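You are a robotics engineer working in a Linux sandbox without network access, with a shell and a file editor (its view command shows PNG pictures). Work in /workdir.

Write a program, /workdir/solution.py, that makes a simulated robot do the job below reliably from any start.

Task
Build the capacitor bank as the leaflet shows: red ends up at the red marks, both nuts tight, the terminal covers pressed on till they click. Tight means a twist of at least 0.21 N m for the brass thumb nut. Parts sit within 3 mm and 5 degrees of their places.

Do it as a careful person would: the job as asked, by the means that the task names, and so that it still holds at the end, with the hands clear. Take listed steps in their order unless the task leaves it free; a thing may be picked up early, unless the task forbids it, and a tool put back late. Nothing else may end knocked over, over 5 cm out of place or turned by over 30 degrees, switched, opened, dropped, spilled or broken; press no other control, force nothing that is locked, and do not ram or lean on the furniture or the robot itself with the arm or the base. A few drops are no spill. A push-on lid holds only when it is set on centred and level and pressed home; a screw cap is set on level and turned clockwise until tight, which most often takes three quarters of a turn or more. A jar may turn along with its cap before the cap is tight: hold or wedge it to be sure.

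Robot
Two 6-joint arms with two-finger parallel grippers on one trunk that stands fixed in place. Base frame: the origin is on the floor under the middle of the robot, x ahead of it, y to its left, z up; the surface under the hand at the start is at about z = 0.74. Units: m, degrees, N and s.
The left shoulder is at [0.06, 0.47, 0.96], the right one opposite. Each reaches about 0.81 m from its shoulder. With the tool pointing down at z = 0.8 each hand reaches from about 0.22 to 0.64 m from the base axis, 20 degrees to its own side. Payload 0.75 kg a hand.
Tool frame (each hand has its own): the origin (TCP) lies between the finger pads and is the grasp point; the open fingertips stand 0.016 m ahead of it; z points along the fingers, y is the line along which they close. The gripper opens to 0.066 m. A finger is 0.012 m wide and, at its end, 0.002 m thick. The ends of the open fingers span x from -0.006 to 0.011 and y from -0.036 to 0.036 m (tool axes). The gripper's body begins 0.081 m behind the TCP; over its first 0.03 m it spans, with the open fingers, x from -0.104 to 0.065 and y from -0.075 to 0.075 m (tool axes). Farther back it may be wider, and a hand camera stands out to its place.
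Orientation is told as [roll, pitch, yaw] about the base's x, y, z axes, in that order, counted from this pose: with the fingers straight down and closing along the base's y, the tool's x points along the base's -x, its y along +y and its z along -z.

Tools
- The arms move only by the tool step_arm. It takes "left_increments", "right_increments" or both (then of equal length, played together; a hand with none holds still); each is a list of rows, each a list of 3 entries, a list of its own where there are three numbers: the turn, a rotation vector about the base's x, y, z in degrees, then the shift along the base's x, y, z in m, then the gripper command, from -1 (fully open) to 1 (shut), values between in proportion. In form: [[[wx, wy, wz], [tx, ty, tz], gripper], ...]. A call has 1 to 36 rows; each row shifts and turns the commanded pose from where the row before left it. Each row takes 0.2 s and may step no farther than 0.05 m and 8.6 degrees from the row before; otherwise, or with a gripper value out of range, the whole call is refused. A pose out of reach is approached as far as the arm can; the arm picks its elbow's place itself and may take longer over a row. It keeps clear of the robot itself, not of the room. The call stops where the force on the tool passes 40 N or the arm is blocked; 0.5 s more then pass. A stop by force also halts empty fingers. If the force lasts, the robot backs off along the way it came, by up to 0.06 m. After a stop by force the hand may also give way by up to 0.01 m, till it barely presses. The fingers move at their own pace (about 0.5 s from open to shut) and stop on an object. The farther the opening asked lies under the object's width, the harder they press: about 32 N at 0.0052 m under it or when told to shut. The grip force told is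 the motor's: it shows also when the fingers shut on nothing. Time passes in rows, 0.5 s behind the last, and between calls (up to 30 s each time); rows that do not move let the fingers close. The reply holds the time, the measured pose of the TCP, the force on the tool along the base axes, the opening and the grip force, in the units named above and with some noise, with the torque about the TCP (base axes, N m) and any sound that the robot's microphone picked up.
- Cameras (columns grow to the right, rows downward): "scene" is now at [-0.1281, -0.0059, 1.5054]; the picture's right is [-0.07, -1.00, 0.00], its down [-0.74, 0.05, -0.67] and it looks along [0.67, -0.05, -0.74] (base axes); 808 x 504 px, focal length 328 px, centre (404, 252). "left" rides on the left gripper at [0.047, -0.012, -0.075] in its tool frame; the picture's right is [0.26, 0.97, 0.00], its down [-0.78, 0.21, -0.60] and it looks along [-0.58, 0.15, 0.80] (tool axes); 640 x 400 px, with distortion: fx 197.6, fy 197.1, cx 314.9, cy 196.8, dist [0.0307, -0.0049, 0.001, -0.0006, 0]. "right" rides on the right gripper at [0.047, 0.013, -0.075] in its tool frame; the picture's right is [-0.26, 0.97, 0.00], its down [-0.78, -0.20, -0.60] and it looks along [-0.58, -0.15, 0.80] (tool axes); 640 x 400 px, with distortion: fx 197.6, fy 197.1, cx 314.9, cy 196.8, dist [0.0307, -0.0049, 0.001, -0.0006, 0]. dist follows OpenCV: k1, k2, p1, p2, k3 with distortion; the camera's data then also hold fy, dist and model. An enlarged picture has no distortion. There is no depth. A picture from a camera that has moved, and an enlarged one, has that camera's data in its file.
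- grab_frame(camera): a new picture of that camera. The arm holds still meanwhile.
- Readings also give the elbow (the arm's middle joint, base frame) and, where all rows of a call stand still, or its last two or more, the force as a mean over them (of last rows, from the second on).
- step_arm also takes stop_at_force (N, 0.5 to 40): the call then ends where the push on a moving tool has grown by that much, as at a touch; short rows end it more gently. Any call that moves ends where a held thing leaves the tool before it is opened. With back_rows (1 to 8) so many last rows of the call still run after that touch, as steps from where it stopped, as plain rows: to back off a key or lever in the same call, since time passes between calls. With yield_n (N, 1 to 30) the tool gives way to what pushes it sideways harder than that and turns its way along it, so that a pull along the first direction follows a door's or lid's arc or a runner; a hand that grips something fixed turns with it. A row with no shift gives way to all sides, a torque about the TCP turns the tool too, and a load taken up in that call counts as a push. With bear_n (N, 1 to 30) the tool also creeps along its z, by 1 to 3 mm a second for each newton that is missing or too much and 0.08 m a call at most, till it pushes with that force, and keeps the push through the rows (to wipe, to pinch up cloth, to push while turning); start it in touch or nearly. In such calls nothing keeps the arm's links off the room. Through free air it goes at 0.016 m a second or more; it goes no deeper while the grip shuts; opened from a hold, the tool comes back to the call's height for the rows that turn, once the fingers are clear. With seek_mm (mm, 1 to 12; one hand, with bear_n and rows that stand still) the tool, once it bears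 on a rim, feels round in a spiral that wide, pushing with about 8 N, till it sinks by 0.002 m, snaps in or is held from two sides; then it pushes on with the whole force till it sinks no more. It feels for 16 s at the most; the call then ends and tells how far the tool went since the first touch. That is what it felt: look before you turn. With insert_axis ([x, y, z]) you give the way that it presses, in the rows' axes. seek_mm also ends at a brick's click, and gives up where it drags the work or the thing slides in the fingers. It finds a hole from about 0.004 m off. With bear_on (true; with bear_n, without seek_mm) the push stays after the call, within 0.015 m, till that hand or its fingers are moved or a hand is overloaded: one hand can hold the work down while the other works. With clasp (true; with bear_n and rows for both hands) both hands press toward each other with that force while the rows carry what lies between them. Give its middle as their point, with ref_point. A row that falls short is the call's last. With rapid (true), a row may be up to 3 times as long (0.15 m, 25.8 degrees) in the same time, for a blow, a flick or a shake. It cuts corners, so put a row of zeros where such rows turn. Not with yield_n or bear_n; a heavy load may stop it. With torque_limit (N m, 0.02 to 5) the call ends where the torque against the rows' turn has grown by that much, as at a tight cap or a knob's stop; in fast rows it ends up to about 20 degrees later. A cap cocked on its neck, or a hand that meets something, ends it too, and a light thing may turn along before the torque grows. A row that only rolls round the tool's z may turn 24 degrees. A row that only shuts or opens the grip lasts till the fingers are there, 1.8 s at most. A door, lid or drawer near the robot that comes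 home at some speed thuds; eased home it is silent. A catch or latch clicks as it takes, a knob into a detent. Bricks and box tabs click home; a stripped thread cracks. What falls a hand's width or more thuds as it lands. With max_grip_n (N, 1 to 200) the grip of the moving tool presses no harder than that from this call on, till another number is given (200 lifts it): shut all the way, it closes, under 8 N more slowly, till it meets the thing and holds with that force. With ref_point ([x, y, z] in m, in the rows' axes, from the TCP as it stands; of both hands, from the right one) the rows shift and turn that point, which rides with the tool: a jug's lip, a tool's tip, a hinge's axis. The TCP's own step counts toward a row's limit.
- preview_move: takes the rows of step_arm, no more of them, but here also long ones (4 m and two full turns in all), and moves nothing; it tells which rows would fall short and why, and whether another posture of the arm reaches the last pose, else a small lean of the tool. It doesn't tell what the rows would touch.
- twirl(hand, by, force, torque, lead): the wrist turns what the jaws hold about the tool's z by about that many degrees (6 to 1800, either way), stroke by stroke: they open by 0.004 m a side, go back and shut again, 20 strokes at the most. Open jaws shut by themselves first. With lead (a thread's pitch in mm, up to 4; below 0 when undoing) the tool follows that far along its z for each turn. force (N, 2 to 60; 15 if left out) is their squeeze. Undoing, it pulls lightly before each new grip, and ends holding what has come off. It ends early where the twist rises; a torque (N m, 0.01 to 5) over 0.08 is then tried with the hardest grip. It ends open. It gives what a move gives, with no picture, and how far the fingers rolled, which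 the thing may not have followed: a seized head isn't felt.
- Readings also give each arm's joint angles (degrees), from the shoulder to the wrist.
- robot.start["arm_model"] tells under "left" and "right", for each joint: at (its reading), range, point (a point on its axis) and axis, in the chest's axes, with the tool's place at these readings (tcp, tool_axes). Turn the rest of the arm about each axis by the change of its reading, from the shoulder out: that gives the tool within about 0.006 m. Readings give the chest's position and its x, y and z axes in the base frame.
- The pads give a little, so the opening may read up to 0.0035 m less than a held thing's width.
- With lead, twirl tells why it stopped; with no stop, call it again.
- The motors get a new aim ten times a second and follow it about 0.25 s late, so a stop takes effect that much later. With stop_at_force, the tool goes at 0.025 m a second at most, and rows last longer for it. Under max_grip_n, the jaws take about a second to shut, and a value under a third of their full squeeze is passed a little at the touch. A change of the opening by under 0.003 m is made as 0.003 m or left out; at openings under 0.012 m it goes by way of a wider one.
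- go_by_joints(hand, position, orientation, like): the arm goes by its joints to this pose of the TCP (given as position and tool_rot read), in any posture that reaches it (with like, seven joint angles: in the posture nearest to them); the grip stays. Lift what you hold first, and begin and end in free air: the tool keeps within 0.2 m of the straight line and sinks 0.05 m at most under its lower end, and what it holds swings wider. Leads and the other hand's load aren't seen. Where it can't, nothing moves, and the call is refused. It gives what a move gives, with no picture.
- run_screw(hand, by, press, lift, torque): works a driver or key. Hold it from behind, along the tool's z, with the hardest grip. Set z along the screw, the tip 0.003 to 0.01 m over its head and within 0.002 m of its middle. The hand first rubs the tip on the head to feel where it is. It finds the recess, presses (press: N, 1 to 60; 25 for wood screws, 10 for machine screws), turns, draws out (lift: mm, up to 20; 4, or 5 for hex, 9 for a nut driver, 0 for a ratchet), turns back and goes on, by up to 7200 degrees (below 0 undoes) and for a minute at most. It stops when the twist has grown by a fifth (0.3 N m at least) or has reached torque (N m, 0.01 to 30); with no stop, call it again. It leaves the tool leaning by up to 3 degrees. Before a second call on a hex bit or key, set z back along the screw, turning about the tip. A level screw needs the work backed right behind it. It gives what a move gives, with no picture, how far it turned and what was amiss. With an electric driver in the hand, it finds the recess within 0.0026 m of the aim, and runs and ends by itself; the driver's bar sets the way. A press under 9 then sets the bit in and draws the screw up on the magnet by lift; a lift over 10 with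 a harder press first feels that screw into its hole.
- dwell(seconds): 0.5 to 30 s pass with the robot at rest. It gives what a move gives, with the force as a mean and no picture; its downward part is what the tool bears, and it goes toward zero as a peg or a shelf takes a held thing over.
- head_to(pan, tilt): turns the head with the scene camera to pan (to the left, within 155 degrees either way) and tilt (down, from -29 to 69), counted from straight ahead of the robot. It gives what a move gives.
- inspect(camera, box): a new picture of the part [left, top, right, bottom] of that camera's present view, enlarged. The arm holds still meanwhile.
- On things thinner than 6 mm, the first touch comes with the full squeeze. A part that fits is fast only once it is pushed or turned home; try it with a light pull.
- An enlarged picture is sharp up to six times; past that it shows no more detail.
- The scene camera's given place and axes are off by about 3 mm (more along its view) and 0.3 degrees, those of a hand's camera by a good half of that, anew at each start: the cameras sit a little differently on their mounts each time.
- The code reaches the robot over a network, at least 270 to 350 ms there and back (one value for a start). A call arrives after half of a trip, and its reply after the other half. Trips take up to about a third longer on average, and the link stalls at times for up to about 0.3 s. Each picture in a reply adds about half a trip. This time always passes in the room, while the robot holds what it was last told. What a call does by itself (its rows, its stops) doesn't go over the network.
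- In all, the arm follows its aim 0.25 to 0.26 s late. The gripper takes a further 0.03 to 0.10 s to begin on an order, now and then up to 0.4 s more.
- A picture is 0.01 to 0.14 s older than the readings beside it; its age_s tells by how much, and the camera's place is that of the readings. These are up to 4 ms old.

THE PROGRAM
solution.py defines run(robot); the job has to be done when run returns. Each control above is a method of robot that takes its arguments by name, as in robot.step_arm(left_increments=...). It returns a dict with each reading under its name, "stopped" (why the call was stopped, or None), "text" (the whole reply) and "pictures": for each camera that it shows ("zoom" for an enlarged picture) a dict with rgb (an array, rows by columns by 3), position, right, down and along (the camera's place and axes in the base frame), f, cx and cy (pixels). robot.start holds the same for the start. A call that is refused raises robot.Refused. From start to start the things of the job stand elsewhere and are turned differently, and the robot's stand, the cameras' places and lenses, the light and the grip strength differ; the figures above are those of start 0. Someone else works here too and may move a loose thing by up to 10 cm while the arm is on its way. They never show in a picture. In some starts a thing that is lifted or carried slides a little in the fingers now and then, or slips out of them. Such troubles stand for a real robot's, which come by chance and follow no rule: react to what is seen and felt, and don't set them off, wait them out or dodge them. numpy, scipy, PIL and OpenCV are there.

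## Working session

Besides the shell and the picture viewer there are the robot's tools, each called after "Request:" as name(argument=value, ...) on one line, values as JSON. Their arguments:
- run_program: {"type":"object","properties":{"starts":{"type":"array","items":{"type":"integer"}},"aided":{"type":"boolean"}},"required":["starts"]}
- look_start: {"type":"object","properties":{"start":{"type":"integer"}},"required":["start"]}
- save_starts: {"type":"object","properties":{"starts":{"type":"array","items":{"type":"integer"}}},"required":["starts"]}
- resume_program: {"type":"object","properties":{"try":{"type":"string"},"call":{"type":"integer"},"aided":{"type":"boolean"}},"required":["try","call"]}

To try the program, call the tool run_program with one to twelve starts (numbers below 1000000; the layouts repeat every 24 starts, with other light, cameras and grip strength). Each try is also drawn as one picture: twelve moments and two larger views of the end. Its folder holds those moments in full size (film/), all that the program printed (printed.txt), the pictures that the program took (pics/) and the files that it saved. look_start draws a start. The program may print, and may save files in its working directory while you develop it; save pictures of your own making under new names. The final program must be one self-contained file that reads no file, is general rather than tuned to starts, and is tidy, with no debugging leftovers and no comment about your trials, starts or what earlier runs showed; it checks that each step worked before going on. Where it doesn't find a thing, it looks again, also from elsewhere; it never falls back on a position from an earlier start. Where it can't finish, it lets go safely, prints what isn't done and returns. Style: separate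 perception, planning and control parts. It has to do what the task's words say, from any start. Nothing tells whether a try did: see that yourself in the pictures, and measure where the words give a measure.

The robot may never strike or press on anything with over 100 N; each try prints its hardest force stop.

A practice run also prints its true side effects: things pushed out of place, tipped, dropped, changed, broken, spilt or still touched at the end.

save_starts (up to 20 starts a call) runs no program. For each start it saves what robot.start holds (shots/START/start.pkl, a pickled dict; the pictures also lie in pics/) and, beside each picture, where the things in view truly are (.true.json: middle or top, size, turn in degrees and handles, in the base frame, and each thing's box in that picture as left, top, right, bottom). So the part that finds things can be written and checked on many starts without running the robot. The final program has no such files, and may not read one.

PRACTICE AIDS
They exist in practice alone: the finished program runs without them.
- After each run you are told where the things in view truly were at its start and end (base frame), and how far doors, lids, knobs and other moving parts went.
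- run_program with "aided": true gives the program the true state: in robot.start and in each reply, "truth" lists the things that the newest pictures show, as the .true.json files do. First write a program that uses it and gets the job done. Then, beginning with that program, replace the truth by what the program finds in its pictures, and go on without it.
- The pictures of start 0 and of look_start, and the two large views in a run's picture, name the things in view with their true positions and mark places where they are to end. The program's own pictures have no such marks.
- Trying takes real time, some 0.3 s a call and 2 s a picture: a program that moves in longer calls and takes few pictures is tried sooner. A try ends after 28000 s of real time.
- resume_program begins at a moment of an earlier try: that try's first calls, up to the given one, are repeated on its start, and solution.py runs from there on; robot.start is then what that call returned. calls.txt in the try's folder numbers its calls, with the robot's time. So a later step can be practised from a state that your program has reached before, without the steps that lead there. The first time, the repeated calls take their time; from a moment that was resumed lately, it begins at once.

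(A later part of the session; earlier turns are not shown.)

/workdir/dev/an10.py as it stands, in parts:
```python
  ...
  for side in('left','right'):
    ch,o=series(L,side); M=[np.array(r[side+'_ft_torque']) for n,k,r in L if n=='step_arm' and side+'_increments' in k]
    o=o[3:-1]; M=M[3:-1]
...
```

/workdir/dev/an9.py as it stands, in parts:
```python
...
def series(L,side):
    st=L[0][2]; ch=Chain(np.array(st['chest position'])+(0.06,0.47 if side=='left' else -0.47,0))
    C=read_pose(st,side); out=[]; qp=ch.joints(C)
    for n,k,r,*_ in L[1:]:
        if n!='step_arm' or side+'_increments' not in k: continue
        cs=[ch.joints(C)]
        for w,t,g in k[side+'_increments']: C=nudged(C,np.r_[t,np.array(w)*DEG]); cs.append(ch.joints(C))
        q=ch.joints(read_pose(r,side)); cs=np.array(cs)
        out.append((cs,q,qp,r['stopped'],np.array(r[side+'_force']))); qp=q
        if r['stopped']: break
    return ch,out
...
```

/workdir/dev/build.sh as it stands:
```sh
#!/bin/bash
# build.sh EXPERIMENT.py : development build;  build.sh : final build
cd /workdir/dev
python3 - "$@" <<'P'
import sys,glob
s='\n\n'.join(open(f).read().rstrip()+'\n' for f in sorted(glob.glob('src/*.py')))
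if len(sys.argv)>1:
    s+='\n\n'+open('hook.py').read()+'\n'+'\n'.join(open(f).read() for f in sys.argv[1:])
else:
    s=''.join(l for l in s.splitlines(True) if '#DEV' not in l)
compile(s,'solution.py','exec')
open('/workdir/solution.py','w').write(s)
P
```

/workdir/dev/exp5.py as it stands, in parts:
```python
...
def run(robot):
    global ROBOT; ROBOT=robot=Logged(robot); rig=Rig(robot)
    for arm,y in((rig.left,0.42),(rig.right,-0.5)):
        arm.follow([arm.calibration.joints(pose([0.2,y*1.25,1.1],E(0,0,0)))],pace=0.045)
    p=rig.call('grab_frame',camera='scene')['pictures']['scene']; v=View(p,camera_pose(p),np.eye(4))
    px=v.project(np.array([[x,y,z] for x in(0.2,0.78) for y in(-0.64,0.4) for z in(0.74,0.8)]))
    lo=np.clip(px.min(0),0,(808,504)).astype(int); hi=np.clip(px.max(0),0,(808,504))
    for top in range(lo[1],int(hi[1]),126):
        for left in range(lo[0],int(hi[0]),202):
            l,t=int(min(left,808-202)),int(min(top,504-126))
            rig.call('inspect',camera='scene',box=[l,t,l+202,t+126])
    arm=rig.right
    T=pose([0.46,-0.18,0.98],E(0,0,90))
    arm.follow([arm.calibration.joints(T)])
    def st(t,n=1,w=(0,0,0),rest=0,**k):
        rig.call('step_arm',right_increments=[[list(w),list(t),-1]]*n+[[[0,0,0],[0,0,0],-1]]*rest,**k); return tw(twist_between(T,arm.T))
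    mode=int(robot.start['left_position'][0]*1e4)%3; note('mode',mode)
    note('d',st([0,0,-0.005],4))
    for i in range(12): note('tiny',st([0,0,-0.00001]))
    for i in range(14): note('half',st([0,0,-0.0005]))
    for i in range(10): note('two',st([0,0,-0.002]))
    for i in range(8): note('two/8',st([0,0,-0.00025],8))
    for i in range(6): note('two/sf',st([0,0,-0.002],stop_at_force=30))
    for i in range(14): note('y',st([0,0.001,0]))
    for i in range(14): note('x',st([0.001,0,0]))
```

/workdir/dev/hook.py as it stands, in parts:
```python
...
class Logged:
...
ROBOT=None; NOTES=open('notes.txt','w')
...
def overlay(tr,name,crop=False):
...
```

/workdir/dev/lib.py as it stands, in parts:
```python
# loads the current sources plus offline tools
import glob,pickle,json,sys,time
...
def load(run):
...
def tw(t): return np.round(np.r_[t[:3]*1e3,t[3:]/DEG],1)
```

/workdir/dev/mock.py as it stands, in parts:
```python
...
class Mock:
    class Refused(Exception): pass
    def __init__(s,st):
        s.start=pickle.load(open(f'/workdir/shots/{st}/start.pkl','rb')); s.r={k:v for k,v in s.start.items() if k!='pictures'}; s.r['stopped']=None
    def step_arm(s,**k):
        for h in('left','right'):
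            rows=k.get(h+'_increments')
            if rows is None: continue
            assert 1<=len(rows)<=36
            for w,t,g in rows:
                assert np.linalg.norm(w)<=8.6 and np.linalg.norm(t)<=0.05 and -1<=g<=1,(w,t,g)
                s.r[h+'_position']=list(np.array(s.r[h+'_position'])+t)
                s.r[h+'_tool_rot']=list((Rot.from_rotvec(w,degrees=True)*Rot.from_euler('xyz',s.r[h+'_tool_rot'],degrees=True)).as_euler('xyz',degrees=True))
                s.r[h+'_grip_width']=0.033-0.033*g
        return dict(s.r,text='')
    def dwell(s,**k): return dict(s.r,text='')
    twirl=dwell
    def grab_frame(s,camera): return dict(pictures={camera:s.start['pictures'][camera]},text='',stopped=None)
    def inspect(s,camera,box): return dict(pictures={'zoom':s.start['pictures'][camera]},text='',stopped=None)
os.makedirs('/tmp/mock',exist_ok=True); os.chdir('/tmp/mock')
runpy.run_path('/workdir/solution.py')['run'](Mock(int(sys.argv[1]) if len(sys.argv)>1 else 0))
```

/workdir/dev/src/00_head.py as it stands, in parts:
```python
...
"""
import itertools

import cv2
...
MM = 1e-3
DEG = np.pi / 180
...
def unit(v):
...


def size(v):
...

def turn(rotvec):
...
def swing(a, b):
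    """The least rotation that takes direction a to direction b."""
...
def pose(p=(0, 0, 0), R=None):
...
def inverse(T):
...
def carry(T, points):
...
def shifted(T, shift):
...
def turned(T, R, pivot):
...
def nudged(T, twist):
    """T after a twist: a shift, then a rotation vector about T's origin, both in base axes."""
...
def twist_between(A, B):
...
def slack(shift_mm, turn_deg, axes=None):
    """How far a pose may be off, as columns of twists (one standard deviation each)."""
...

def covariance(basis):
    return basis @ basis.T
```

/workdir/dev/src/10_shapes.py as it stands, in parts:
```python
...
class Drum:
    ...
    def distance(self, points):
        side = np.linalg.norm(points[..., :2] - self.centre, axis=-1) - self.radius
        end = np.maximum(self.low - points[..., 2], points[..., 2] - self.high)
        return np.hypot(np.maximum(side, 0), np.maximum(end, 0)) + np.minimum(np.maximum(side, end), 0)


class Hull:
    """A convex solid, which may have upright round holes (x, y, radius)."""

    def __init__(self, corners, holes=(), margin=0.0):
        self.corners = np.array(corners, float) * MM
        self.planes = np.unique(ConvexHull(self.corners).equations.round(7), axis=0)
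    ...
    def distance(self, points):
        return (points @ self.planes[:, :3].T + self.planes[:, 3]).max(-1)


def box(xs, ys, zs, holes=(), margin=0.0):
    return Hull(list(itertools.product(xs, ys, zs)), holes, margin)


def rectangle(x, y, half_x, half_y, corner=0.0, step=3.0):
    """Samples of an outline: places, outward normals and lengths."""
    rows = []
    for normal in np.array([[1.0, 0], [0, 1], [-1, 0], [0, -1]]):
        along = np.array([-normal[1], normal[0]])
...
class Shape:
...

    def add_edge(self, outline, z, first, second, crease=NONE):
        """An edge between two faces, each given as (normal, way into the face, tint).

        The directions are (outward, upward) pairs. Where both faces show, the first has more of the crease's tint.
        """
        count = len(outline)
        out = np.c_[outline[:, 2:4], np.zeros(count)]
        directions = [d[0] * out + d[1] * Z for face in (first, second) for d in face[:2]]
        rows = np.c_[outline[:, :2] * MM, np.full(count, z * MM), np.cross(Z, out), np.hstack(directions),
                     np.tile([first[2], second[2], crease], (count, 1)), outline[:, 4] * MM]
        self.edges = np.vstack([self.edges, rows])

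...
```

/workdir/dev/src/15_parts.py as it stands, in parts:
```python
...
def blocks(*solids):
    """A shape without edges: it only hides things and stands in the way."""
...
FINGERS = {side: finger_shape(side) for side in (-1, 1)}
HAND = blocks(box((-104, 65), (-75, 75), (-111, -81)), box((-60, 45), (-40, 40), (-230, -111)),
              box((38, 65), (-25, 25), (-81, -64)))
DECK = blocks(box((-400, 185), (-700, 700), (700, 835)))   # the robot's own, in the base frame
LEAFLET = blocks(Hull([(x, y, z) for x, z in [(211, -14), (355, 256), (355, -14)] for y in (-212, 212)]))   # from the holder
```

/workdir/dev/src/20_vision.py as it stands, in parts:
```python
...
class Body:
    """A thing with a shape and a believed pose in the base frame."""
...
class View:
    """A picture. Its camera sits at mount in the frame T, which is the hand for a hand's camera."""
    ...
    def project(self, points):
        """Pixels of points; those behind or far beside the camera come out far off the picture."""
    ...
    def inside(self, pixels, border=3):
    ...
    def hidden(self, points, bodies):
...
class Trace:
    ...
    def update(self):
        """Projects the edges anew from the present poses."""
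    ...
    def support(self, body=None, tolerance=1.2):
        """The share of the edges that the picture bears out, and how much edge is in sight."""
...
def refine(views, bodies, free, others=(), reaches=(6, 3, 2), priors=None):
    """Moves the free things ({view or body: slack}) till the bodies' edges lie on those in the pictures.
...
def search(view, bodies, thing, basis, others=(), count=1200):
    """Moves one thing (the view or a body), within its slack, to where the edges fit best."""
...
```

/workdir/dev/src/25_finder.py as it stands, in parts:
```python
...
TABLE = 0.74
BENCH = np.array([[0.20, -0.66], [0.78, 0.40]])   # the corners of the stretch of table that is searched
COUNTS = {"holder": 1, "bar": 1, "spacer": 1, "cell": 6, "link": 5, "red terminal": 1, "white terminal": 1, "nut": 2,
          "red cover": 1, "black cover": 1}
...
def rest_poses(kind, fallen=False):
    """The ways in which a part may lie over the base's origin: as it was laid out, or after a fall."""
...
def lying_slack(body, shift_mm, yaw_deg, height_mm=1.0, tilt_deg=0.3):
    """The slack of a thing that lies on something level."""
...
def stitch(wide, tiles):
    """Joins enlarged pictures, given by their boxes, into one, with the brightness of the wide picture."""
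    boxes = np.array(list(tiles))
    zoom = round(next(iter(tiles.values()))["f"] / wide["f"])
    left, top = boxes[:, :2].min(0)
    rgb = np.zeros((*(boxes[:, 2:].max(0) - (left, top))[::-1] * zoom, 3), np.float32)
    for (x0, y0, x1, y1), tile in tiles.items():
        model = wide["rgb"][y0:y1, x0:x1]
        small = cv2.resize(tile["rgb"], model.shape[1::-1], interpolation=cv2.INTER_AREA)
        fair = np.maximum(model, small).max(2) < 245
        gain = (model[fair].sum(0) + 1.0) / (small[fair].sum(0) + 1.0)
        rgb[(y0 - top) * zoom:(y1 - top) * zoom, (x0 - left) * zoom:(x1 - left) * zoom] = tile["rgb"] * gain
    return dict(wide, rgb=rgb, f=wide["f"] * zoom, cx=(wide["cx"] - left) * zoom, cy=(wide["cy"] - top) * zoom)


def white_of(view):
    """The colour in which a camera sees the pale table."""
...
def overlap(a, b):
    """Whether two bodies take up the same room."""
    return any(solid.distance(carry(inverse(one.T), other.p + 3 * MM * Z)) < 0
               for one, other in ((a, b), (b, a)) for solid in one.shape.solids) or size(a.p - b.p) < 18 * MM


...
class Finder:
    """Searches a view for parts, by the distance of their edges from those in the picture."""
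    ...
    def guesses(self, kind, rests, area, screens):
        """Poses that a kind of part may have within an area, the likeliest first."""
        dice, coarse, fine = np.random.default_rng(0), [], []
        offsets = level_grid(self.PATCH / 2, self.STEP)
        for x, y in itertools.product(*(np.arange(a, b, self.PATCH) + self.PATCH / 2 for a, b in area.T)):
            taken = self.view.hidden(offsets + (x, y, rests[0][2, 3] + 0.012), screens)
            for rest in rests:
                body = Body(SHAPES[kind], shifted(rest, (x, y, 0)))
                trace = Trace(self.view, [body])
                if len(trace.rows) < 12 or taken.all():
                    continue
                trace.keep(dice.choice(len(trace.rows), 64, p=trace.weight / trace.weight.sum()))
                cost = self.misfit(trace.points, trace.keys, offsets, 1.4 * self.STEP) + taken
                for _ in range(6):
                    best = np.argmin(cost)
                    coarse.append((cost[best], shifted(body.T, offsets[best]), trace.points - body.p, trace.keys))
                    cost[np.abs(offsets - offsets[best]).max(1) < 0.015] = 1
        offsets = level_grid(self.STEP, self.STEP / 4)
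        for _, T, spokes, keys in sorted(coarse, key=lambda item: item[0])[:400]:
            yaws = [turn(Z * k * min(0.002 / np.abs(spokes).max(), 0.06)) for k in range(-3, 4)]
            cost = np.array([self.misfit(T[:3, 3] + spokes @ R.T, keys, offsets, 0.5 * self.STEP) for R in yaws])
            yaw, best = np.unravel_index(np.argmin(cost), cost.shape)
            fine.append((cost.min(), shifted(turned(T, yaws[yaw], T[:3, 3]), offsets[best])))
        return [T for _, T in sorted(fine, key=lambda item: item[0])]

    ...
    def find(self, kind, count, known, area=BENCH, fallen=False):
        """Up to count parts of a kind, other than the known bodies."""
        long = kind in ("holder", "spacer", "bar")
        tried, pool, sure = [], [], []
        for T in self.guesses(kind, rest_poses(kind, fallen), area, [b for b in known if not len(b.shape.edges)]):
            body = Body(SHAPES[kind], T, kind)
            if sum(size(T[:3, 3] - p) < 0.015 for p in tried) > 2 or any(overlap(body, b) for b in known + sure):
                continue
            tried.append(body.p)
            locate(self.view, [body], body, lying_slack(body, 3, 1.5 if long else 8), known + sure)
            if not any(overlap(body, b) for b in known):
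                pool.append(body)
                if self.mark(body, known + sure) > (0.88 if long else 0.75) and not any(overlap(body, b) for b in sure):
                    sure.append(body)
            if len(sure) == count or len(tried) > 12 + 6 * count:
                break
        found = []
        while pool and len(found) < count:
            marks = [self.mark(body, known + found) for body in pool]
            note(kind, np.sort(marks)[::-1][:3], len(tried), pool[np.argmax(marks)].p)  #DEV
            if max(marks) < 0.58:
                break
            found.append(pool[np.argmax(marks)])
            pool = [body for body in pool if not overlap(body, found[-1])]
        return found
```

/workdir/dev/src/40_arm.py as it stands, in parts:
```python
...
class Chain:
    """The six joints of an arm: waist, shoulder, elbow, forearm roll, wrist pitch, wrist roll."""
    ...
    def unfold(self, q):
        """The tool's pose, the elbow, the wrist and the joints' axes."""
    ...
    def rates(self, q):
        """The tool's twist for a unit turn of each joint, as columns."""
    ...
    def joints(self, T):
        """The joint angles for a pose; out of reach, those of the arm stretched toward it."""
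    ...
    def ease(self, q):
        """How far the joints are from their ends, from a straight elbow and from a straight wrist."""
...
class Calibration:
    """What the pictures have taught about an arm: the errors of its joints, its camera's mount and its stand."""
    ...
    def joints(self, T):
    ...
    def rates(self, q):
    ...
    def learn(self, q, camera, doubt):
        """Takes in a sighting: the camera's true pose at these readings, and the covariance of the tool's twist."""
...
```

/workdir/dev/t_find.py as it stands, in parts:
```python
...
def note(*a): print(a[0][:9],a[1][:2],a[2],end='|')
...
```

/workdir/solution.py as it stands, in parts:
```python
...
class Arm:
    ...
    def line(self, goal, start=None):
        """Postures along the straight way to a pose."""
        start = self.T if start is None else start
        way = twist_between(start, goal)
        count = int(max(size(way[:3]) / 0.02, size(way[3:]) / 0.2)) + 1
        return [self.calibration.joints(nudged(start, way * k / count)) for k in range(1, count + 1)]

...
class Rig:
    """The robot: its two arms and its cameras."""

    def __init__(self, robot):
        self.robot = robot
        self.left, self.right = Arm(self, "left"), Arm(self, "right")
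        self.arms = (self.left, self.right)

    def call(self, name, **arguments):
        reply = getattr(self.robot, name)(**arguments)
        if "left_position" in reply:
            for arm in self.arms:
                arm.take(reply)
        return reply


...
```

View /workdir/dev/a.png

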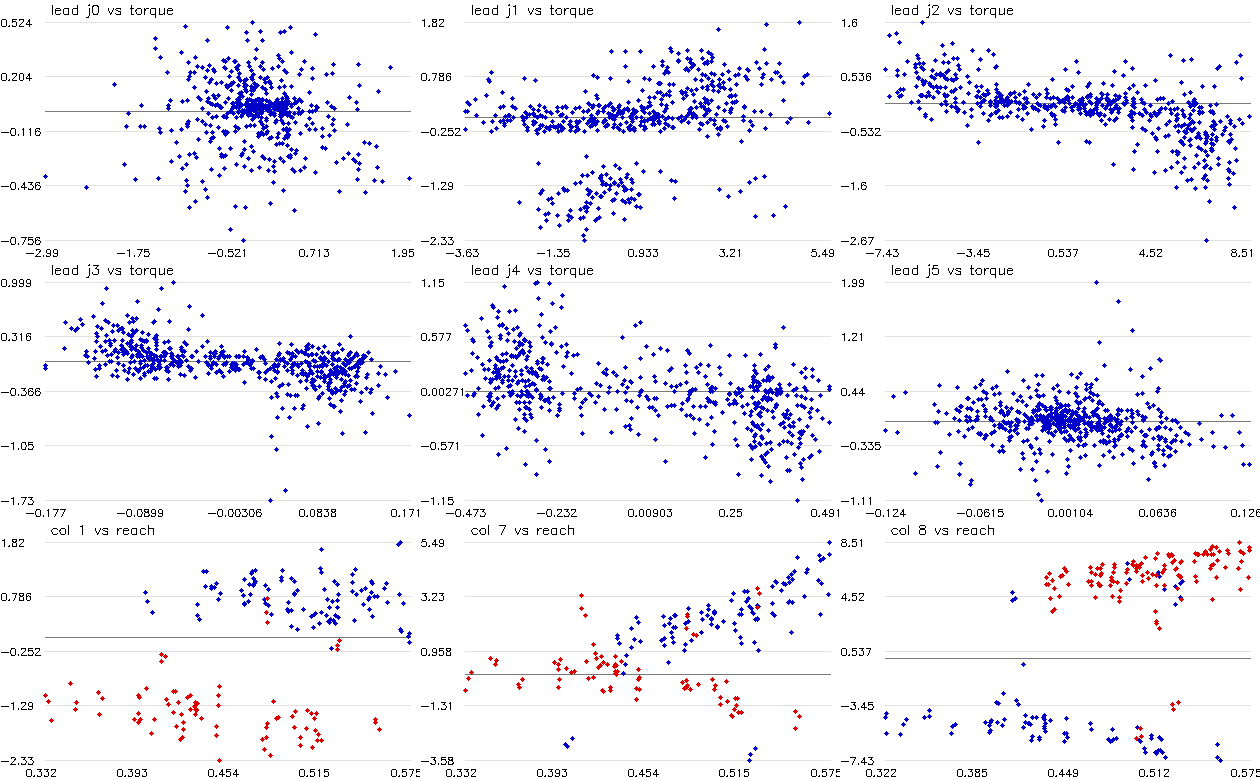

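```bash
cd /workdir/dev; python3 - <<'E'
s=open('src/00_head.py').read()
s=s.replace("import itertools\n","import functools\nimport itertools\n").replace("\n\n\n\n\ndef covariance","\n\n\ndef covariance")
open('src/00_head.py','w').write(s)

s=open('src/10_shapes.py').read()
s=s.replace('''        return np.hypot(np.maximum(side, 0), np.maximum(end, 0)) + np.minimum(np.maximum(side, end), 0)
''','''        return np.hypot(np.maximum(side, 0), np.maximum(end, 0)) + np.minimum(np.maximum(side, end), 0)

    def surface(self, step):
        heights = np.linspace(self.low, self.high, int((self.high - self.low) / step) + 2)
        rings = [(self.radius, z) for z in heights] + [(r, z) for r in np.arange(0, self.radius, step) for z in heights[[0, -1]]]
        return np.array([(*(self.centre + r * np.array([np.cos(a), np.sin(a)])), z)
                         for r, z in rings for a in np.arange(0, 2 * np.pi, step / max(r, step))])
''')
s=s.replace('''        return (points @ self.planes[:, :3].T + self.planes[:, 3]).max(-1)
''','''        return (points @ self.planes[:, :3].T + self.planes[:, 3]).max(-1)

    def surface(self, step):
        points = [self.corners]
        for triangle in self.corners[ConvexHull(self.corners).simplices]:
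            count = int(size(np.ptp(triangle, axis=0)) / step * 1.5) + 1
            points.append(np.array([(i, j, count - i - j) for i in range(count + 1) for j in range(count + 1 - i)])
                          @ triangle / count)
        points = np.vstack(points)
        return points[np.unique(np.round(points / step), axis=0, return_index=True)[1]]
''')
s=s.replace('''    def add_edge(self,''','''    @functools.cached_property
    def probes(self):
        """Points all over the surface, the closer the smaller the solid."""
        return np.vstack([solid.surface(0.006 if len(self.edges) else 0.012) for solid in self.solids])

    @functools.cached_property
    def bounds(self):
        return self.probes.min(0), self.probes.max(0)

    def distance(self, points):
        return np.min([solid.distance(points) for solid in self.solids], 0)

    def add_edge(self,''')
open('src/10_shapes.py','w').write(s)

s=open('src/15_parts.py').read()
s=s.replace("DECK = ","LIMB = blocks(box((-32, 32), (-32, 32), (-25, 325)))\nDECK = ")
open('src/15_parts.py','w').write(s)

s=open('src/25_finder.py').read()
s=s.replace('''            taken = self.view.hidden(offsets + (x, y, rests[0][2, 3] + 0.012), screens)
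''','''            spots = offsets + (x, y, rests[0][2, 3] + 0.012)
            taken = self.view.hidden(spots, screens) | (spots[:, :2] > area[1]).any(1) \\
                | ~self.view.inside(self.view.project(spots))
''')
s=s.replace('''    return any(solid.distance(carry(inverse(one.T), other.p + 3 * MM * Z)) < 0
               for one, other in ((a, b), (b, a)) for solid in one.shape.solids) or size(a.p - b.p) < 18 * MM''','''    return size(a.p - b.p) < 18 * MM or any(one.shape.distance(carry(inverse(one.T), other.p + 3 * MM * Z)) < 0
                                            for one, other in ((a, b), (b, a)))''')
s=s.replace("(0.88 if long else 0.75)","{\"cell\": 0.68, \"link\": 0.8}.get(kind, 0.88 if long else 0.75)").replace("max(marks) < 0.58","max(marks) < (0.7 if kind == \"link\" else 0.55)")
open('src/25_finder.py','w').write(s)
E
cat > src/45_room.py <<'E'
# ======================================================================================
# Planning: keeping clear of things
# ======================================================================================

def hand_bodies(T, opening):
    return [Body(HAND, T)] + [Body(FINGERS[side], T @ pose(Y * side * opening / 2)) for side in FINGERS]


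def arm_bodies(calibration, q, opening):
    """The hand, its fingers, the forearm and the upper arm."""
    _, elbow, wrist, _ = calibration.chain.unfold(q + calibration.errors[:6])
    ends = carry(calibration.stand, [wrist, elbow, calibration.chain.shoulder])
    return hand_bodies(calibration.pose(q), opening) + [Body(LIMB, pose(a, swing(Z, b - a))) for a, b in zip(ends, ends[1:])]


class Room:
    """The things that a moving arm has to keep clear of."""

    FAR = 0.05

    def __init__(self, bodies, walls):
        self.cloud = np.vstack([np.zeros((0, 3))] + [carry(body.T, body.shape.probes) for body in bodies])
        self.walls = walls

    def clearance(self, movers, floor=TABLE):
        least = self.FAR
        for mover in movers:
            low, high = mover.shape.bounds
            local = carry(inverse(mover.T), self.cloud)
            local = local[((local > low - least) & (local < high + least)).all(1)]
            probes = carry(mover.T, mover.shape.probes)
            least = min(least, probes[:, 2].min() - floor, mover.shape.distance(local).min(initial=least),
                        *(wall.shape.distance(carry(inverse(wall.T), probes)).min() for wall in self.walls))
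        return least


def plan_route(calibration, room, movers, start, goal):
    """Postures from start to goal that keep the bodies movers(q) clear. The lowest way that does, or None."""
    ends = [calibration.pose(q) for q in (start, goal)]
    tight = [room.clearance(movers(q), TABLE + 0.015) for q in (start, goal)]

    def raised(T, lift):
        for pull in (0, 0.3, 0.6, 1.0):
            back = unit((calibration.chain.shoulder - T[:3, 3]) * (1, 1, 0))
            q = calibration.joints(shifted(T, lift * (Z + pull * back)))
            if calibration.chain.ease(q) > -6 * DEG:
                break
        return q

    def margin(way):
        least = 1.0
        for a, b in zip(way, way[1:]):
            for share in np.linspace(0, 1, int(np.abs(b - a).max() / 0.05) + 2)[1:]:
                q = a + share * (b - a)
                gone = [size(twist_between(calibration.pose(q), T) * np.repeat([1, 0.1], 3)) for T in ends]
                needed = min(0.022, *(gap - 0.004 + 0.25 * distance for gap, distance in zip(tight, gone)))
                least = min(least, room.clearance(movers(q), TABLE + 0.015) - needed)
                if least < best[0]:
                    return least
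        return least

    best = -0.012, None
    for lifts in sorted(itertools.product((0, 0.03, 0.06, 0.1, 0.15, 0.21), repeat=2), key=sum):
        way = [start] + [raised(T, lift) for T, lift in zip(ends, lifts) if lift] + [goal]
        spare = margin(way)
        if spare > best[0]:
            best = spare, way[1:]
        if spare >= 0:
            break
    return best[1]
E
cat > src/60_control.py <<'E'
# ======================================================================================
# Control: moving the arms and taking pictures
# ======================================================================================

class Trouble(Exception):
    """A step didn't work out."""


def camera_pose(picture):
    axes = np.array([picture["right"], picture["down"], picture["along"]]).T
    return pose(picture["position"], Rotation.from_matrix(axes).as_matrix())


def read_pose(reply, side):
    tilt = Rotation.from_euler("xyz", reply[side + "_tool_rot"], degrees=True).as_matrix()
    return pose(reply[side + "_position"], tilt @ np.diag([-1.0, 1, -1]))


def grip_command(opening):
    return float(np.clip((0.0325 - opening) / 0.0335, -1, 1))


class Arm:
    """One arm. Friction keeps its shoulder about a degree behind the command, so commands lead by that play."""

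    SHOULDER = np.eye(6)[1]

    def __init__(self, rig, side):
        start = rig.robot.start
        self.rig, self.side = rig, side
        self.chain = Chain(np.array(start["chest position"]) + (0.06, 0.47 if side == "left" else -0.47, 0))
        self.calibration = Calibration(self.chain, inverse(read_pose(start, side)) @ camera_pose(start["pictures"][side]))
        self.q = self.chain.joints(read_pose(start, side))
        self.command, self.grip = self.q.copy(), -1.0
        self.load, self.hold = None, None   # the body in the hand and its pose in the tool's frame
        self.take(start)

    @property
    def T(self):
        return self.calibration.pose(self.q)

    def take(self, reply):
        self.opening, self.force = reply[self.side + "_grip_width"], np.array(reply[self.side + "_force"])
        self.torque = np.array(reply[self.side + "_ft_torque"])
        self.stands_at(read_pose(reply, self.side))

    def stands_at(self, read):
        self.calibration.travel(size(twist_between(self.chain.pose(self.q), read) * np.repeat([1, 0.2], 3)))
        self.q = self.chain.joints(read)
        if self.load:
            self.load.T = self.T @ self.hold

    def bodies(self, q=None, opening=None):
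        """The arm's own bodies and what it holds, at a posture."""
        q = self.q if q is None else q
        load = [Body(self.load.shape, self.calibration.pose(q) @ self.hold)] if self.load else []
        return load + arm_bodies(self.calibration, q, self.opening if opening is None else opening)

    def play(self, q):
        return np.interp(size((self.chain.unfold(q)[2] - self.chain.shoulder)[:2]), (0.2, 0.5), (0.6, 1.1)) * DEG

    def rows(self, commands, pace):
        """The rows that play joint commands one after the other, at most pace metres a row, with a soft end."""
        path = []
        for start, goal in zip([self.command] + commands, commands):
            twists = np.array([self.chain.rates(q) @ (goal - start) for q in np.linspace(start, goal, 9)])
            count = int(max(np.linalg.norm(twists[:, :3], axis=1).max() / pace, np.abs(goal - start).max() / 0.2,
                            np.linalg.norm(twists[:, 3:], axis=1).max() / min(pace * 5, 0.135))) + 1
            path += list(np.linspace(start, goal, count + 1)[1:])
        path = [self.command] + path
        if np.abs(path[-1] - path[-2]).max() > 1.5 * DEG:
            path[-1:] = [path[-2] + share * (path[-1] - path[-2]) for share in (0.6, 0.9, 1)]
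        poses = [self.chain.pose(q) for q in path]
        steps = [twist_between(a, b) for a, b in zip(poses, poses[1:])]
        return [[(step[3:] / DEG).tolist(), step[:3].tolist(), self.grip] for step in steps]

    def send(self, commands, pace=0.03, rest=0, **options):
        rows = self.rows(commands, pace) + [[[0, 0, 0], [0, 0, 0], self.grip]] * rest
        self.command = commands[-1].copy()
        for first in range(0, len(rows), 36):
            reply = self.rig.call("step_arm", **{self.side + "_increments": rows[first:first + 36]}, **options)
            if reply["stopped"]:
                self.command = self.q.copy()
                break
        return reply

    def follow(self, postures, pace=0.03, rest=0, free=True, **options):
        """Moves through postures. In free air, what is left of the error is added to the next move."""
        commands, start, last = [], self.q, self.q
        lead = np.clip((self.command - self.q)[1], -self.play(self.q), self.play(self.q))
        for q in postures:
            if abs(q[1] - last[1]) > 0.12 * DEG:
                wanted = np.sign(q[1] - last[1]) * self.play(q)
                if abs(wanted - lead) > 0.5 * DEG:
                    commands.append(last + wanted * self.SHOULDER)
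                lead = wanted
            commands.append(q + lead * self.SHOULDER)
            last = q
        reply = self.send(commands, pace, rest, **options)
        if free and not reply["stopped"]:
            moving = (self.q - start)[1] * np.sign(lead) > 0.12 * DEG or np.abs(self.q - start).max() > 10 * DEG
            lead = lead if moving else np.clip((self.command - self.q)[1], -self.play(self.q), self.play(self.q))
            self.command = self.q + lead * self.SHOULDER
        return reply

    def line(self, goal, start=None):
        """Postures along the straight way to a pose."""
        start = self.T if start is None else start
        way = twist_between(start, goal)
        count = int(max(size(way[:3]) / 0.02, size(way[3:]) / 0.2)) + 1
        return [self.calibration.joints(nudged(start, way * k / count)) for k in range(1, count + 1)]

    def glide(self, goal, pace=0.01, **options):
        return self.follow(self.line(goal), pace, **options)

    def set_opening(self, opening, rest=0, **options):
        self.grip = grip_command(opening)
        return self.send([self.command], rest=rest, **options)


class Rig:
    """The robot: its two arms and its cameras."""

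    def __init__(self, robot):
        self.robot = robot
        self.arms = {side: Arm(self, side) for side in ("left", "right")}
        self.left, self.right = self.arms.values()
        self.wide = dict(robot.start["pictures"])   # the last whole picture of each camera
        self.white = {}
        self.scene_error = np.eye(4)

    def call(self, name, **arguments):
        reply = getattr(self.robot, name)(**arguments)
        if "left_position" in reply:
            for arm in self.arms.values():
                arm.take(reply)
        return reply

    def as_view(self, camera, picture):
        arm, white = self.arms.get(camera), self.white.get(camera, (1, 1, 1))
        if arm is None:
            view = View(picture, self.scene_error @ camera_pose(picture), np.eye(4), white)
        else:
            view = View(picture, arm.T, arm.calibration.mount, white)
        for other in self.arms.values():
            own = arm_bodies(other.calibration, other.q, other.opening)
            view.screens += own[1:3] if other is arm else own
        return view

    def picture(self, camera, box=None):
        if box is None:
            picture = self.wide[camera] = self.call("grab_frame", camera=camera)["pictures"][camera]
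        else:
            picture = self.call("inspect", camera=camera, box=[int(edge) for edge in box])["pictures"]["zoom"]
        if camera in self.arms:
            self.arms[camera].stands_at(camera_pose(picture) @ inverse(self.arms[camera].calibration.given_mount))
        return picture

    def view(self, camera):
        picture = self.picture(camera)
        if camera not in self.white:
            self.white[camera] = white_of(self.as_view(camera, picture))
        return self.as_view(camera, picture)

    def extent(self, camera, points):
        """The corners of the box round some points in a camera's picture, and that picture's size."""
        frame = np.array(self.wide[camera]["rgb"].shape[1::-1])
        pixels = self.as_view(camera, self.wide[camera]).project(points)
        pixels = pixels[pixels[:, 0] > -1e4].clip(0, frame)
        return (pixels.min(0), pixels.max(0), frame) if len(pixels) else (0 * frame, frame, frame)

    def close_up(self, camera, bodies, margin=0.008):
        """An enlarged view of some bodies."""
        points = np.vstack([carry(body.T, body.shape.probes[::5]) for body in bodies])
        low, high, frame = self.extent(camera, np.vstack([points + margin * way for way in (X, -X, Y, -Y)]))
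        span = (frame * np.clip(((high - low) / frame).max(), 1 / 6, 0.95)).astype(int)
        corner = ((low + high - span) / 2).clip(0, frame - span).astype(int)
        return self.as_view(camera, self.picture(camera, [*corner, *(corner + span)]))

    def panorama(self, area):
        """The scene camera's view of an area of the table, enlarged four times."""
        self.view("scene")
        corners = [(x, y, z) for x, y in itertools.product(*area.T) for z in (TABLE, TABLE + 0.08)]
        low, high, frame = self.extent("scene", np.array(corners))
        span, tiles = frame // 4, {}
        for corner in itertools.product(*(range(int(a), int(b), c) for a, b, c in zip(low, high, span))):
            corner = np.minimum(corner, frame - span)
            tiles[(*corner, *(corner + span))] = self.picture("scene", [*corner, *(corner + span)])
        return self.as_view("scene", stitch(self.wide["scene"], tiles))
E
cat > src/70_job.py <<'E'
# ======================================================================================
# Control: the bench as the robot knows it
# ======================================================================================

def tool_pose(p, forward, closing):
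    forward = unit(forward)
    closing = unit(closing - np.dot(closing, forward) * forward)
    return pose(p, np.array([np.cross(closing, forward), closing, forward]).T)


class Bench:
    """The robot and what it has seen of the table."""

    def __init__(self, robot):
        self.rig = Rig(robot)
        self.holder, self.loose, self.seated = None, [], []
        self.walls = [Body(DECK, np.eye(4))]

    @property
    def bodies(self):
        return [self.holder] + self.seated + self.loose if self.holder else []

    def room(self, arm, without=()):
        other = self.rig.left if arm is self.rig.right else self.rig.right
        return Room([b for b in self.bodies if b not in without] + other.bodies(), self.walls)

    def travel(self, arm, goal, opening=None, without=()):
        """Takes an arm to a pose through free air."""
        widest = max(arm.opening, opening or 0)
        route = plan_route(arm.calibration, self.room(arm, without), lambda q: arm.bodies(q, widest)[:-1], arm.q,
                           arm.calibration.joints(goal))
        if route is None:
            raise Trouble(f"no free way for the {arm.side} arm")
        if opening is not None:
            arm.grip = grip_command(opening)
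        reply = arm.follow(route, pace=0.03 if arm.load else 0.04, rest=1)
        note("travel", arm.side, len(route), tw(twist_between(goal, arm.T)), "q", arm.q / DEG)  #DEV
        if reply["stopped"]:
            raise Trouble(f"the {arm.side} arm was stopped: {reply['stopped']}")

    def park(self, arm):
        aside = np.sign(arm.chain.shoulder[1])
        self.travel(arm, tool_pose((0.24, 0.55 * aside - 0.05, 1.08), -Z, Y))

    def survey(self):
        """Finds all the parts, and with them the scene camera's true pose."""
        view = self.rig.panorama(BENCH)
        given, finder = view.T, Finder(view)
        self.holder, = finder.find("holder", 1, [])
        self.holder.T[2, 3] = rest_poses("holder")[0][2, 3]
        level = lying_slack(self.holder, 8, 2, 0.05, 0.01)
        self.holder.T = turned(self.holder.T, swing(self.holder.axis, Z), self.holder.p)
        refine([view], [self.holder], {view: slack(4, 0.35), self.holder: level})
        self.walls.append(Body(LEAFLET, pose(self.holder.p)))
        for kind in list(COUNTS)[1:]:
            self.loose += finder.find(kind, COUNTS[kind], self.bodies + self.walls)
        free = {body: lying_slack(body, 5, 3, 0.4, 0.2) for body in self.loose}
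        heights = {body: min((T[2, 3] - body.p[2] for T in rest_poses(body.kind)), key=abs) for body in self.loose}
        priors = {body: shifted(body.T, Z * height) for body, height in heights.items()}
        (trace,), _ = refine([view], self.bodies, {view: slack(4, 0.35), self.holder: level, **free}, self.walls,
                             priors={view: given, **priors})
        self.rig.scene_error = view.T @ inverse(given)
        overlay(trace, "survey")  #DEV

    def take_bearings(self, arm):
        """Learns from a look at the holder where the hand truly is. Tells whether that worked."""
        view, landmarks = self.rig.view(arm.side), [self.holder] + self.seated
        others = self.loose + [a.load for a in self.rig.arms.values() if a.load]
        before = view.T
        search(view, landmarks, view, arm.calibration.slack(arm.q), others)
        (trace,), spreads = refine([view], landmarks, {view: 3 * arm.calibration.slack(arm.q)}, others)
        share, in_sight = trace.support()
        note("bearings", arm.side, f"{share:.2f} {in_sight:.0f}", tw(twist_between(before, view.T)), "sd", tw(np.sqrt(np.diag(spreads[view]))))  #DEV
        overlay(trace, "bearings")  #DEV
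        if share < 0.6 or in_sight < 25:
            return False
        arm.calibration.learn(arm.q, view.camera, 2 * spreads[view] + covariance(slack(0.1, 0.03)))
        arm.stands_at(arm.chain.pose(arm.q))
        return True

    def calibrate(self, arm):
        """Looks at the holder from several sides, with the hand rolled, to learn the arm's errors."""
        aside = np.sign(arm.chain.shoulder[1])
        for x, y, roll, lean in [(-60, 200, 0, 25), (-20, 190, -80, 20), (-100, 130, 60, 25), (-20, 150, 130, 25),
                                 (-130, 220, -140, 5), (-40, 240, 20, 0)]:
            p = self.holder.p + np.array([x, aside * y - (70 if aside < 0 else -30) * aside, 190]) * MM
            out = unit((p - arm.chain.shoulder) * (1, 1, 0))
            forward = turn(np.cross(out, Z) * lean * DEG) @ -Z
            goal = tool_pose(p, forward, turn(Z * aside * -roll * DEG) @ np.cross(Z, out))
            if arm.chain.ease(arm.calibration.joints(goal)) > 0:
                self.travel(arm, goal)
                self.take_bearings(arm)
        note("errors", arm.calibration.errors / arm.calibration.SPREAD, np.sqrt(np.diag(arm.calibration.doubt)) / arm.calibration.SPREAD)  #DEV
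E
cat > exp6.py <<'E'
def run(robot):
    global ROBOT; ROBOT=robot=Logged(robot)
    try: job(robot)
    except Exception: note(traceback.format_exc())
def job(robot):
    B=Bench(robot); rig=B.rig
    for arm in rig.arms.values(): B.park(arm)
    rig.call('head_to',pan=0,tilt=52)
    B.survey()
    for b in B.bodies: note(b.kind,b.p*1e3,b.axis)
    B.calibrate(rig.left); B.park(rig.left); B.calibrate(rig.right)
    arm=rig.right
    T=tool_pose(B.holder.p+(0,0,0.04),-Z,X*-1); 
    B.travel(arm,T,opening=0.03); B.take_bearings(arm)
    for dz in (0.01,0.016,0.019): arm.glide(shifted(T,-Z*dz)); note('desc',tw(twist_between(shifted(T,-Z*dz),arm.T)))
    B.take_bearings(arm)
    step=arm.calibration.joints(shifted(arm.T,-Z*0.002))-arm.q
    for i in range(16):
        arm.send([arm.command+step],rest=2); note('press',2*i+2,(arm.T[:3,3]-B.holder.p)*1e3,arm.force,(arm.command-arm.q)/DEG)
        if i in(5,15): B.take_bearings(arm); note((arm.T[:3,3]-B.holder.p)*1e3)
    T1=arm.T; arm.glide(shifted(T1,Z*0.02)); note('up',tw(twist_between(T1,arm.T)))
    for f in (2,4,8):
        arm.glide(shifted(T1,-Z*0.02),pace=0.004,stop_at_force=f); note('touch',f,tw(twist_between(T1,arm.T)),arm.force)
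        arm.glide(shifted(T1,Z*0.02)); note('up',tw(twist_between(T1,arm.T)))
E
python3 - <<'E'
s=open('/workdir/dev/mock.py').read()
s=s.replace("    twirl=dwell","    twirl=head_to=dwell")
s=s.replace("""    def grab_frame(s,camera): return dict(pictures={camera:s.start['pictures'][camera]},text='',stopped=None)
    def inspect(s,camera,box): return dict(pictures={'zoom':s.start['pictures'][camera]},text='',stopped=None)""","""    def T(s,r,h):
        T=np.eye(4); T[:3,3]=r[h+'_position']; T[:3,:3]=Rot.from_euler('xyz',r[h+'_tool_rot'],degrees=True).as_matrix()@np.diag([-1.,1,-1]); return T
    def pic(s,c):
        p=dict(s.start['pictures'][c])
        if c=='scene': return dict(WIDE)
        M=s.T(s.r,c)@np.linalg.inv(s.T(s.start,c)); p['position']=M[:3,:3]@p['position']+M[:3,3]
        for k in('right','down','along'): p[k]=M[:3,:3]@p[k]
        return p
    def grab_frame(s,camera): return dict(pictures={camera:s.pic(camera)},text='',stopped=None)
    def inspect(s,camera,box):
        p=s.pic(camera); h,w=p['rgb'].shape[:2]; l,t,r,b=box; assert 0<=l<r<=w and 0<=t<b<=h,box
        k=w/(r-l); src,o,z=(MOS,ORG,4) if camera=='scene' else (p['rgb'],(0,0),1)
        rgb=cv2.warpAffine(src,np.array([[k/z,0,(o[0]-l)*k],[0,k/z,(o[1]-t)*k]]),(w,h))
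        p.update(rgb=rgb,f=p['f']*k,cx=(p['cx']-l)*k,cy=(p['cy']-t)*k); p.pop('dist',0); p.pop('fy',0)
        return dict(pictures={'zoom':p},text='',stopped=None)
import cv2
ST=int(sys.argv[1]) if len(sys.argv)>1 else 1
G={}; exec(open('/workdir/dev/lib.py').read(),G); L=G['load'](f'009_start{ST}'); WIDE=[G['pic'](r) for n,k,r in L if n=='grab_frame'][0]
tiles={tuple(k['box']):G['pic'](r) for n,k,r in L[:14] if n=='inspect'}; MOS=G['stitch'](WIDE,tiles)['rgb'].clip(0,255).astype(np.uint8); ORG=np.array(list(tiles))[:,:2].min(0)""")
s=s.replace("Mock(int(sys.argv[1]) if len(sys.argv)>1 else 0))","Mock(ST))")
open('/workdir/dev/mock.py','w').write(s)
E
./build.sh exp6.py && time python3 mock.py && cut -c1-170 /tmp/mock/notes.txt | sed -n '1,3p;23,200p' | head -80
```

```text
[1] travel left 1 [-1.3 -0.2  1.9  0.1 -0.6  0. ] q [  9.43 -33.96 116.36   0.    97.     9.43]
[2] travel right 1 [-1.1  0.8  2.5 -0.4 -0.5 -0. ] q [-35.84 -26.43 111.23  -0.    94.56 -35.84]
[13] holder [0.96] 1 [ 0.47 -0.13  0.76]
[13] holder [ 474.49 -130.67  754.01] [-0.  0.  1.]
[13] bar [ 646.17 -135.07  760.12] [-0.  0.  1.]
[13] spacer [ 567.85 -130.71  759.43] [-0.01 -0.    1.  ]
[13] cell [387.15  43.51 763.  ] [ 0.05  1.   -0.  ]
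[13] cell [681.42 143.6  762.96] [ 0.88 -0.48 -0.01]
[13] cell [314.83 272.87 762.98] [ 0.86 -0.51 -0.01]
[13] cell [474.04 227.16 792.05] [ 0.  0. -1.]
[13] cell [550.17 227.36 791.88] [ 0.  0. -1.]
[13] cell [397.83 151.13 792.24] [ 0.  0. -1.]
[13] link [ 343.64 -272.64  756.48] [ 0. -0.  1.]
[13] link [ 347.6  -324.39  756.48] [ 0. -0.  1.]
[13] link [ 339.74 -220.85  756.45] [-0. -0.  1.]
[13] link [ 331.75 -117.18  756.52] [-0.  0.  1.]
[13] link [ 335.76 -169.03  756.48] [ 0. -0.  1.]
[13] red terminal [ 669.04 -420.87  739.97] [0. 0. 1.]
[13] white terminal [ 578.48 -433.78  739.99] [ 0. -0.  1.]
[13] nut [ 429.79 -432.58  739.99] [ 0. -0.  1.]
[13] nut [ 368.62 -464.18  739.98] [ 0. -0.  1.]
[13] red cover [ 508.66 -395.39  739.94] [-0.  0.  1.]
[13] black cover [ 442.   -493.12  739.94] [-0.  0.  1.]
[14] travel left 1 [  1.    0.5 -10.7   1.1   1.2  -0. ] q [-46.09  18.98  92.03  -0.24  45.57   0.34]
[15] bearings left 0.17 139 [-25.5  29.6 -14.    2.    3.3   1.4] sd [2.2 1.1 1.7 0.2 0.5 0.2]
[16] travel left 1 [ 0.1 -0.1 -1.4  1.3  0.   0.3] q [-44.38  27.36  75.66   1.29  57.88 -80.44]
[17] bearings left 0.10 120 [-58.9 -36.1   6.8  -3.4   1.6  -0.9] sd [4.  1.2 2.9 0.4 1.  0.5]
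[18] travel left 1 [ 0.4 -0.5 19.9 -0.6  0.4 -0.3] q [-54.16  21.58  82.36  -1.11  50.82  58.48]
[19] bearings left 0.08 10 [-52.9  -6.5 -26.5   2.8   7.   -3.7] sd [18.1 13.7 21.8  4.9  4.5  6.8]
[20] travel left 1 [ -0.2   0.2 -20.7   1.6   0.3   0.4] q [-47.24  31.36  73.86   1.48  51.15 131.48]
[21] bearings left 0.23 186 [44.5 13.3 11.  -0.5 -4.4  6.5] sd [0.7 0.4 1.6 0.2 0.2 0.1]
[23] travel left 1 [ 0.7 -0.7 18.7 -1.5  0.2 -0.1] q [ -50.44   16.02   87.55   -1.21   70.41 -139.22]
[24] bearings left 0.17 104 [ -0.7 -40.1  -4.4  -6.5   4.1   0.4] sd [2.6 1.7 2.1 0.2 0.4 0.7]
[25] travel left 1 [ -0.2   0.2 -17.4   0.4  -0.1   0. ] q [-41.59  31.11  70.35   0.35  78.72  19.77]
[26] bearings left 0.25 81 [-13.   -8.9  22.5   1.3   4.9   4.5] sd [2.2 4.9 3.8 1.  0.7 0.8]
[26] errors [0. 0. 0. 0. 0. 0. 0. 0. 0. 0. 0. 0. 0. 0. 0. 0. 0. 0.] [1.   1.   1.   1.   1.01 1.   1.   1.   1.   1.   1.   1.   1.01 1.02 1.03 1.   1.   1.  ]
[27] travel left 1 [-0.7 -0.7 11.5  0.5 -1.6  0. ] q [  9.02 -34.32 114.74   0.21  97.9    9.04]
[28] travel right 1 [ 0.9 -0.9 -8.3 -0.4  1.3  0.2] q [ 30.1    1.29 116.48   0.88  38.57  -1.1 ]
[29] bearings right 0.17 154 [-8.6  2.4 13.6 -2.3 -1.4  0. ] sd [2.3 0.9 1.1 0.2 0.6 0.2]
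[30] travel right 1 [ 0.1  0.  -1.3 -1.   0.3 -0.3] q [ 29.47   9.52 102.93  -1.25  48.32  80.59]
[31] bearings right 0.16 93 [ -0.8 -32.   -3.8  -0.7   5.1  -6.6] sd [1.3 2.5 2.2 0.8 0.3 0.6]
[32] travel right 1 [ 0.4  0.3 13.2  0.5  0.3  0.3] q [ 41.22   0.43 113.44   1.18  40.98 -58.72]
[33] bearings right 0.25 96 [ -0.3 -13.4  -9.2  -1.7  -0.8  -7.5] sd [3.3 3.3 5.8 0.9 0.7 0.7]
[34] travel right 1 [ -0.3  -0.2 -13.6  -1.2   0.5  -0.3] q [  33.71   11.82  103.49   -1.47   40.84 -131.29]
[35] bearings right 0.21 262 [ 14.8 -10.6  30.6  -2.9  -4.8   1.8] sd [0.5 0.9 1.2 0.2 0.2 0.1]
[37] travel right 1 [ 0.6  0.4 12.3  1.2 -0.2  0.1] q [ 33.06  -3.31 114.37   1.09  63.11 139.07]
[38] bearings right 0.17 109 [ 3.  21.8  3.7  6.6  1.2  3.4] sd [1.7 2.1 2.1 0.4 0.4 0.3]
[39] travel right 1 [ -0.3  -0.1 -11.7  -0.3   0.1  -0. ] q [ 24.45  13.95  96.44  -0.3   69.81 -19.75]
[40] bearings right 0.23 114 [-30.8   7.8 -10.4  -1.    5.    2.3] sd [1.7 0.5 1.4 0.2 0.4 0.3]
[40] errors [0. 0. 0. 0. 0. 0. 0. 0. 0. 0. 0. 0. 0. 0. 0. 0. 0. 0.] [1.   1.   1.   1.   1.01 1.   1.   1.   1.   1.   1.   1.   1.01 1.02 1.03 1.   1.   1.  ]
[41] travel right 1 [-2.1 -1.9 -3.4  0.2  0.5 -0. ] q [ 39.09  47.75  67.31   0.54  65.22 -51.12]
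[42] bearings right 0.17 67 [-7.8 29.3  6.4 -0.1 -0.4 -0.1] sd [ 3.8 15.3  3.3  1.6  4.3  0.9]
[43] desc [-0.1 -0.1 -0.1 -0.  -0.   0. ]
[44] desc [-0.1 -0.1 -0.  -0.  -0.  -0. ]
[45] desc [-0. -0. -0.  0.  0. -0.]
[46] bearings right 0.13 152 [ 17.6 -18.2 -11.3  -0.6   7.5  -6.4] sd [0.2 0.3 0.3 0.1 0.3 0.1]
[47] press 2 [-0.07 -0.06 19.  ] [0.1 0.5 0.7] [ 0.    1.11 -0.02 -0.    0.01  0.  ]
[48] press 4 [-0.11 -0.09 17.  ] [0.1 0.5 0.7] [-0.    1.12 -0.03 -0.    0.02  0.  ]
[49] press 6 [-0.15 -0.12 15.  ] [0.1 0.5 0.7] [-0.    1.12 -0.05 -0.    0.02  0.  ]
[50] press 8 [-0.2  -0.16 13.  ] [0.1 0.5 0.7] [-0.    1.13 -0.06 -0.    0.03  0.  ]
[51] press 10 [-0.25 -0.21 11.  ] [0.1 0.5 0.7] [-0.    1.14 -0.08 -0.    0.04  0.  ]
[52] press 12 [-0.31 -0.25  9.01] [0.1 0.5 0.7] [-0.    1.15 -0.09 -0.    0.05  0.  ]
[53] bearings right 0.20 140 [ 14.8 -11.3  -2.8   0.5   0.8  -5.8] sd [0.1 0.2 0.2 0.1 0.4 0.1]
[53] [-0.31 -0.25  9.01]
[54] press 14 [-0.37 -0.31  7.01] [0.1 0.5 0.7] [-0.    1.15 -0.11 -0.    0.05  0.  ]
[55] press 16 [-0.44 -0.36  5.01] [0.1 0.5 0.7] [-0.    1.16 -0.12 -0.    0.06  0.  ]
[56] press 18 [-0.52 -0.43  3.02] [0.1 0.5 0.7] [-0.    1.17 -0.14 -0.    0.07  0.  ]
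[57] press 20 [-0.6  -0.49  1.02] [0.1 0.5 0.7] [-0.    1.18 -0.15 -0.    0.08  0.  ]
[58] press 22 [-0.69 -0.56 -0.97] [0.1 0.5 0.7] [-0.    1.18 -0.17 -0.    0.09  0.  ]
[59] press 24 [-0.78 -0.64 -2.97] [0.1 0.5 0.7] [-0.    1.19 -0.19 -0.    0.09  0.  ]
[60] press 26 [-0.88 -0.72 -4.96] [0.1 0.5 0.7] [-0.   1.2 -0.2 -0.   0.1  0. ]
[61] press 28 [-0.99 -0.81 -6.95] [0.1 0.5 0.7] [-0.    1.21 -0.22 -0.    0.11  0.  ]
[62] press 30 [-1.1  -0.9  -8.95] [0.1 0.5 0.7] [-0.    1.21 -0.23 -0.    0.12  0.  ]
[63] press 32 [ -1.21  -0.99 -10.94] [0.1 0.5 0.7] [-0.    1.22 -0.25 -0.    0.12  0.  ]
[64] bearings right 0.23 113 [14.3  4.5  2.7 -1.  -2.5  2.1] sd [0.1 1.  0.2 0.1 0.3 0.1]
[64] [ -1.21  -0.99 -10.94]
[65] up [ 5.7  4.6 40.5  1.4 -1.7  0. ]
[66] touch 2 [ -6.1  -5.  -40.6  -1.4   1.7   0. ] [0.1 0.5 0.7]
[67] up [ 6.7  5.5 40.3  1.4 -1.7  0. ]
[68] touch 4 [ -6.1  -5.  -40.7  -1.4   1.7   0. ] [0.1 0.5 0.7]
real	0m35.395s
user	0m39.630s
sys	0m0.597s
```

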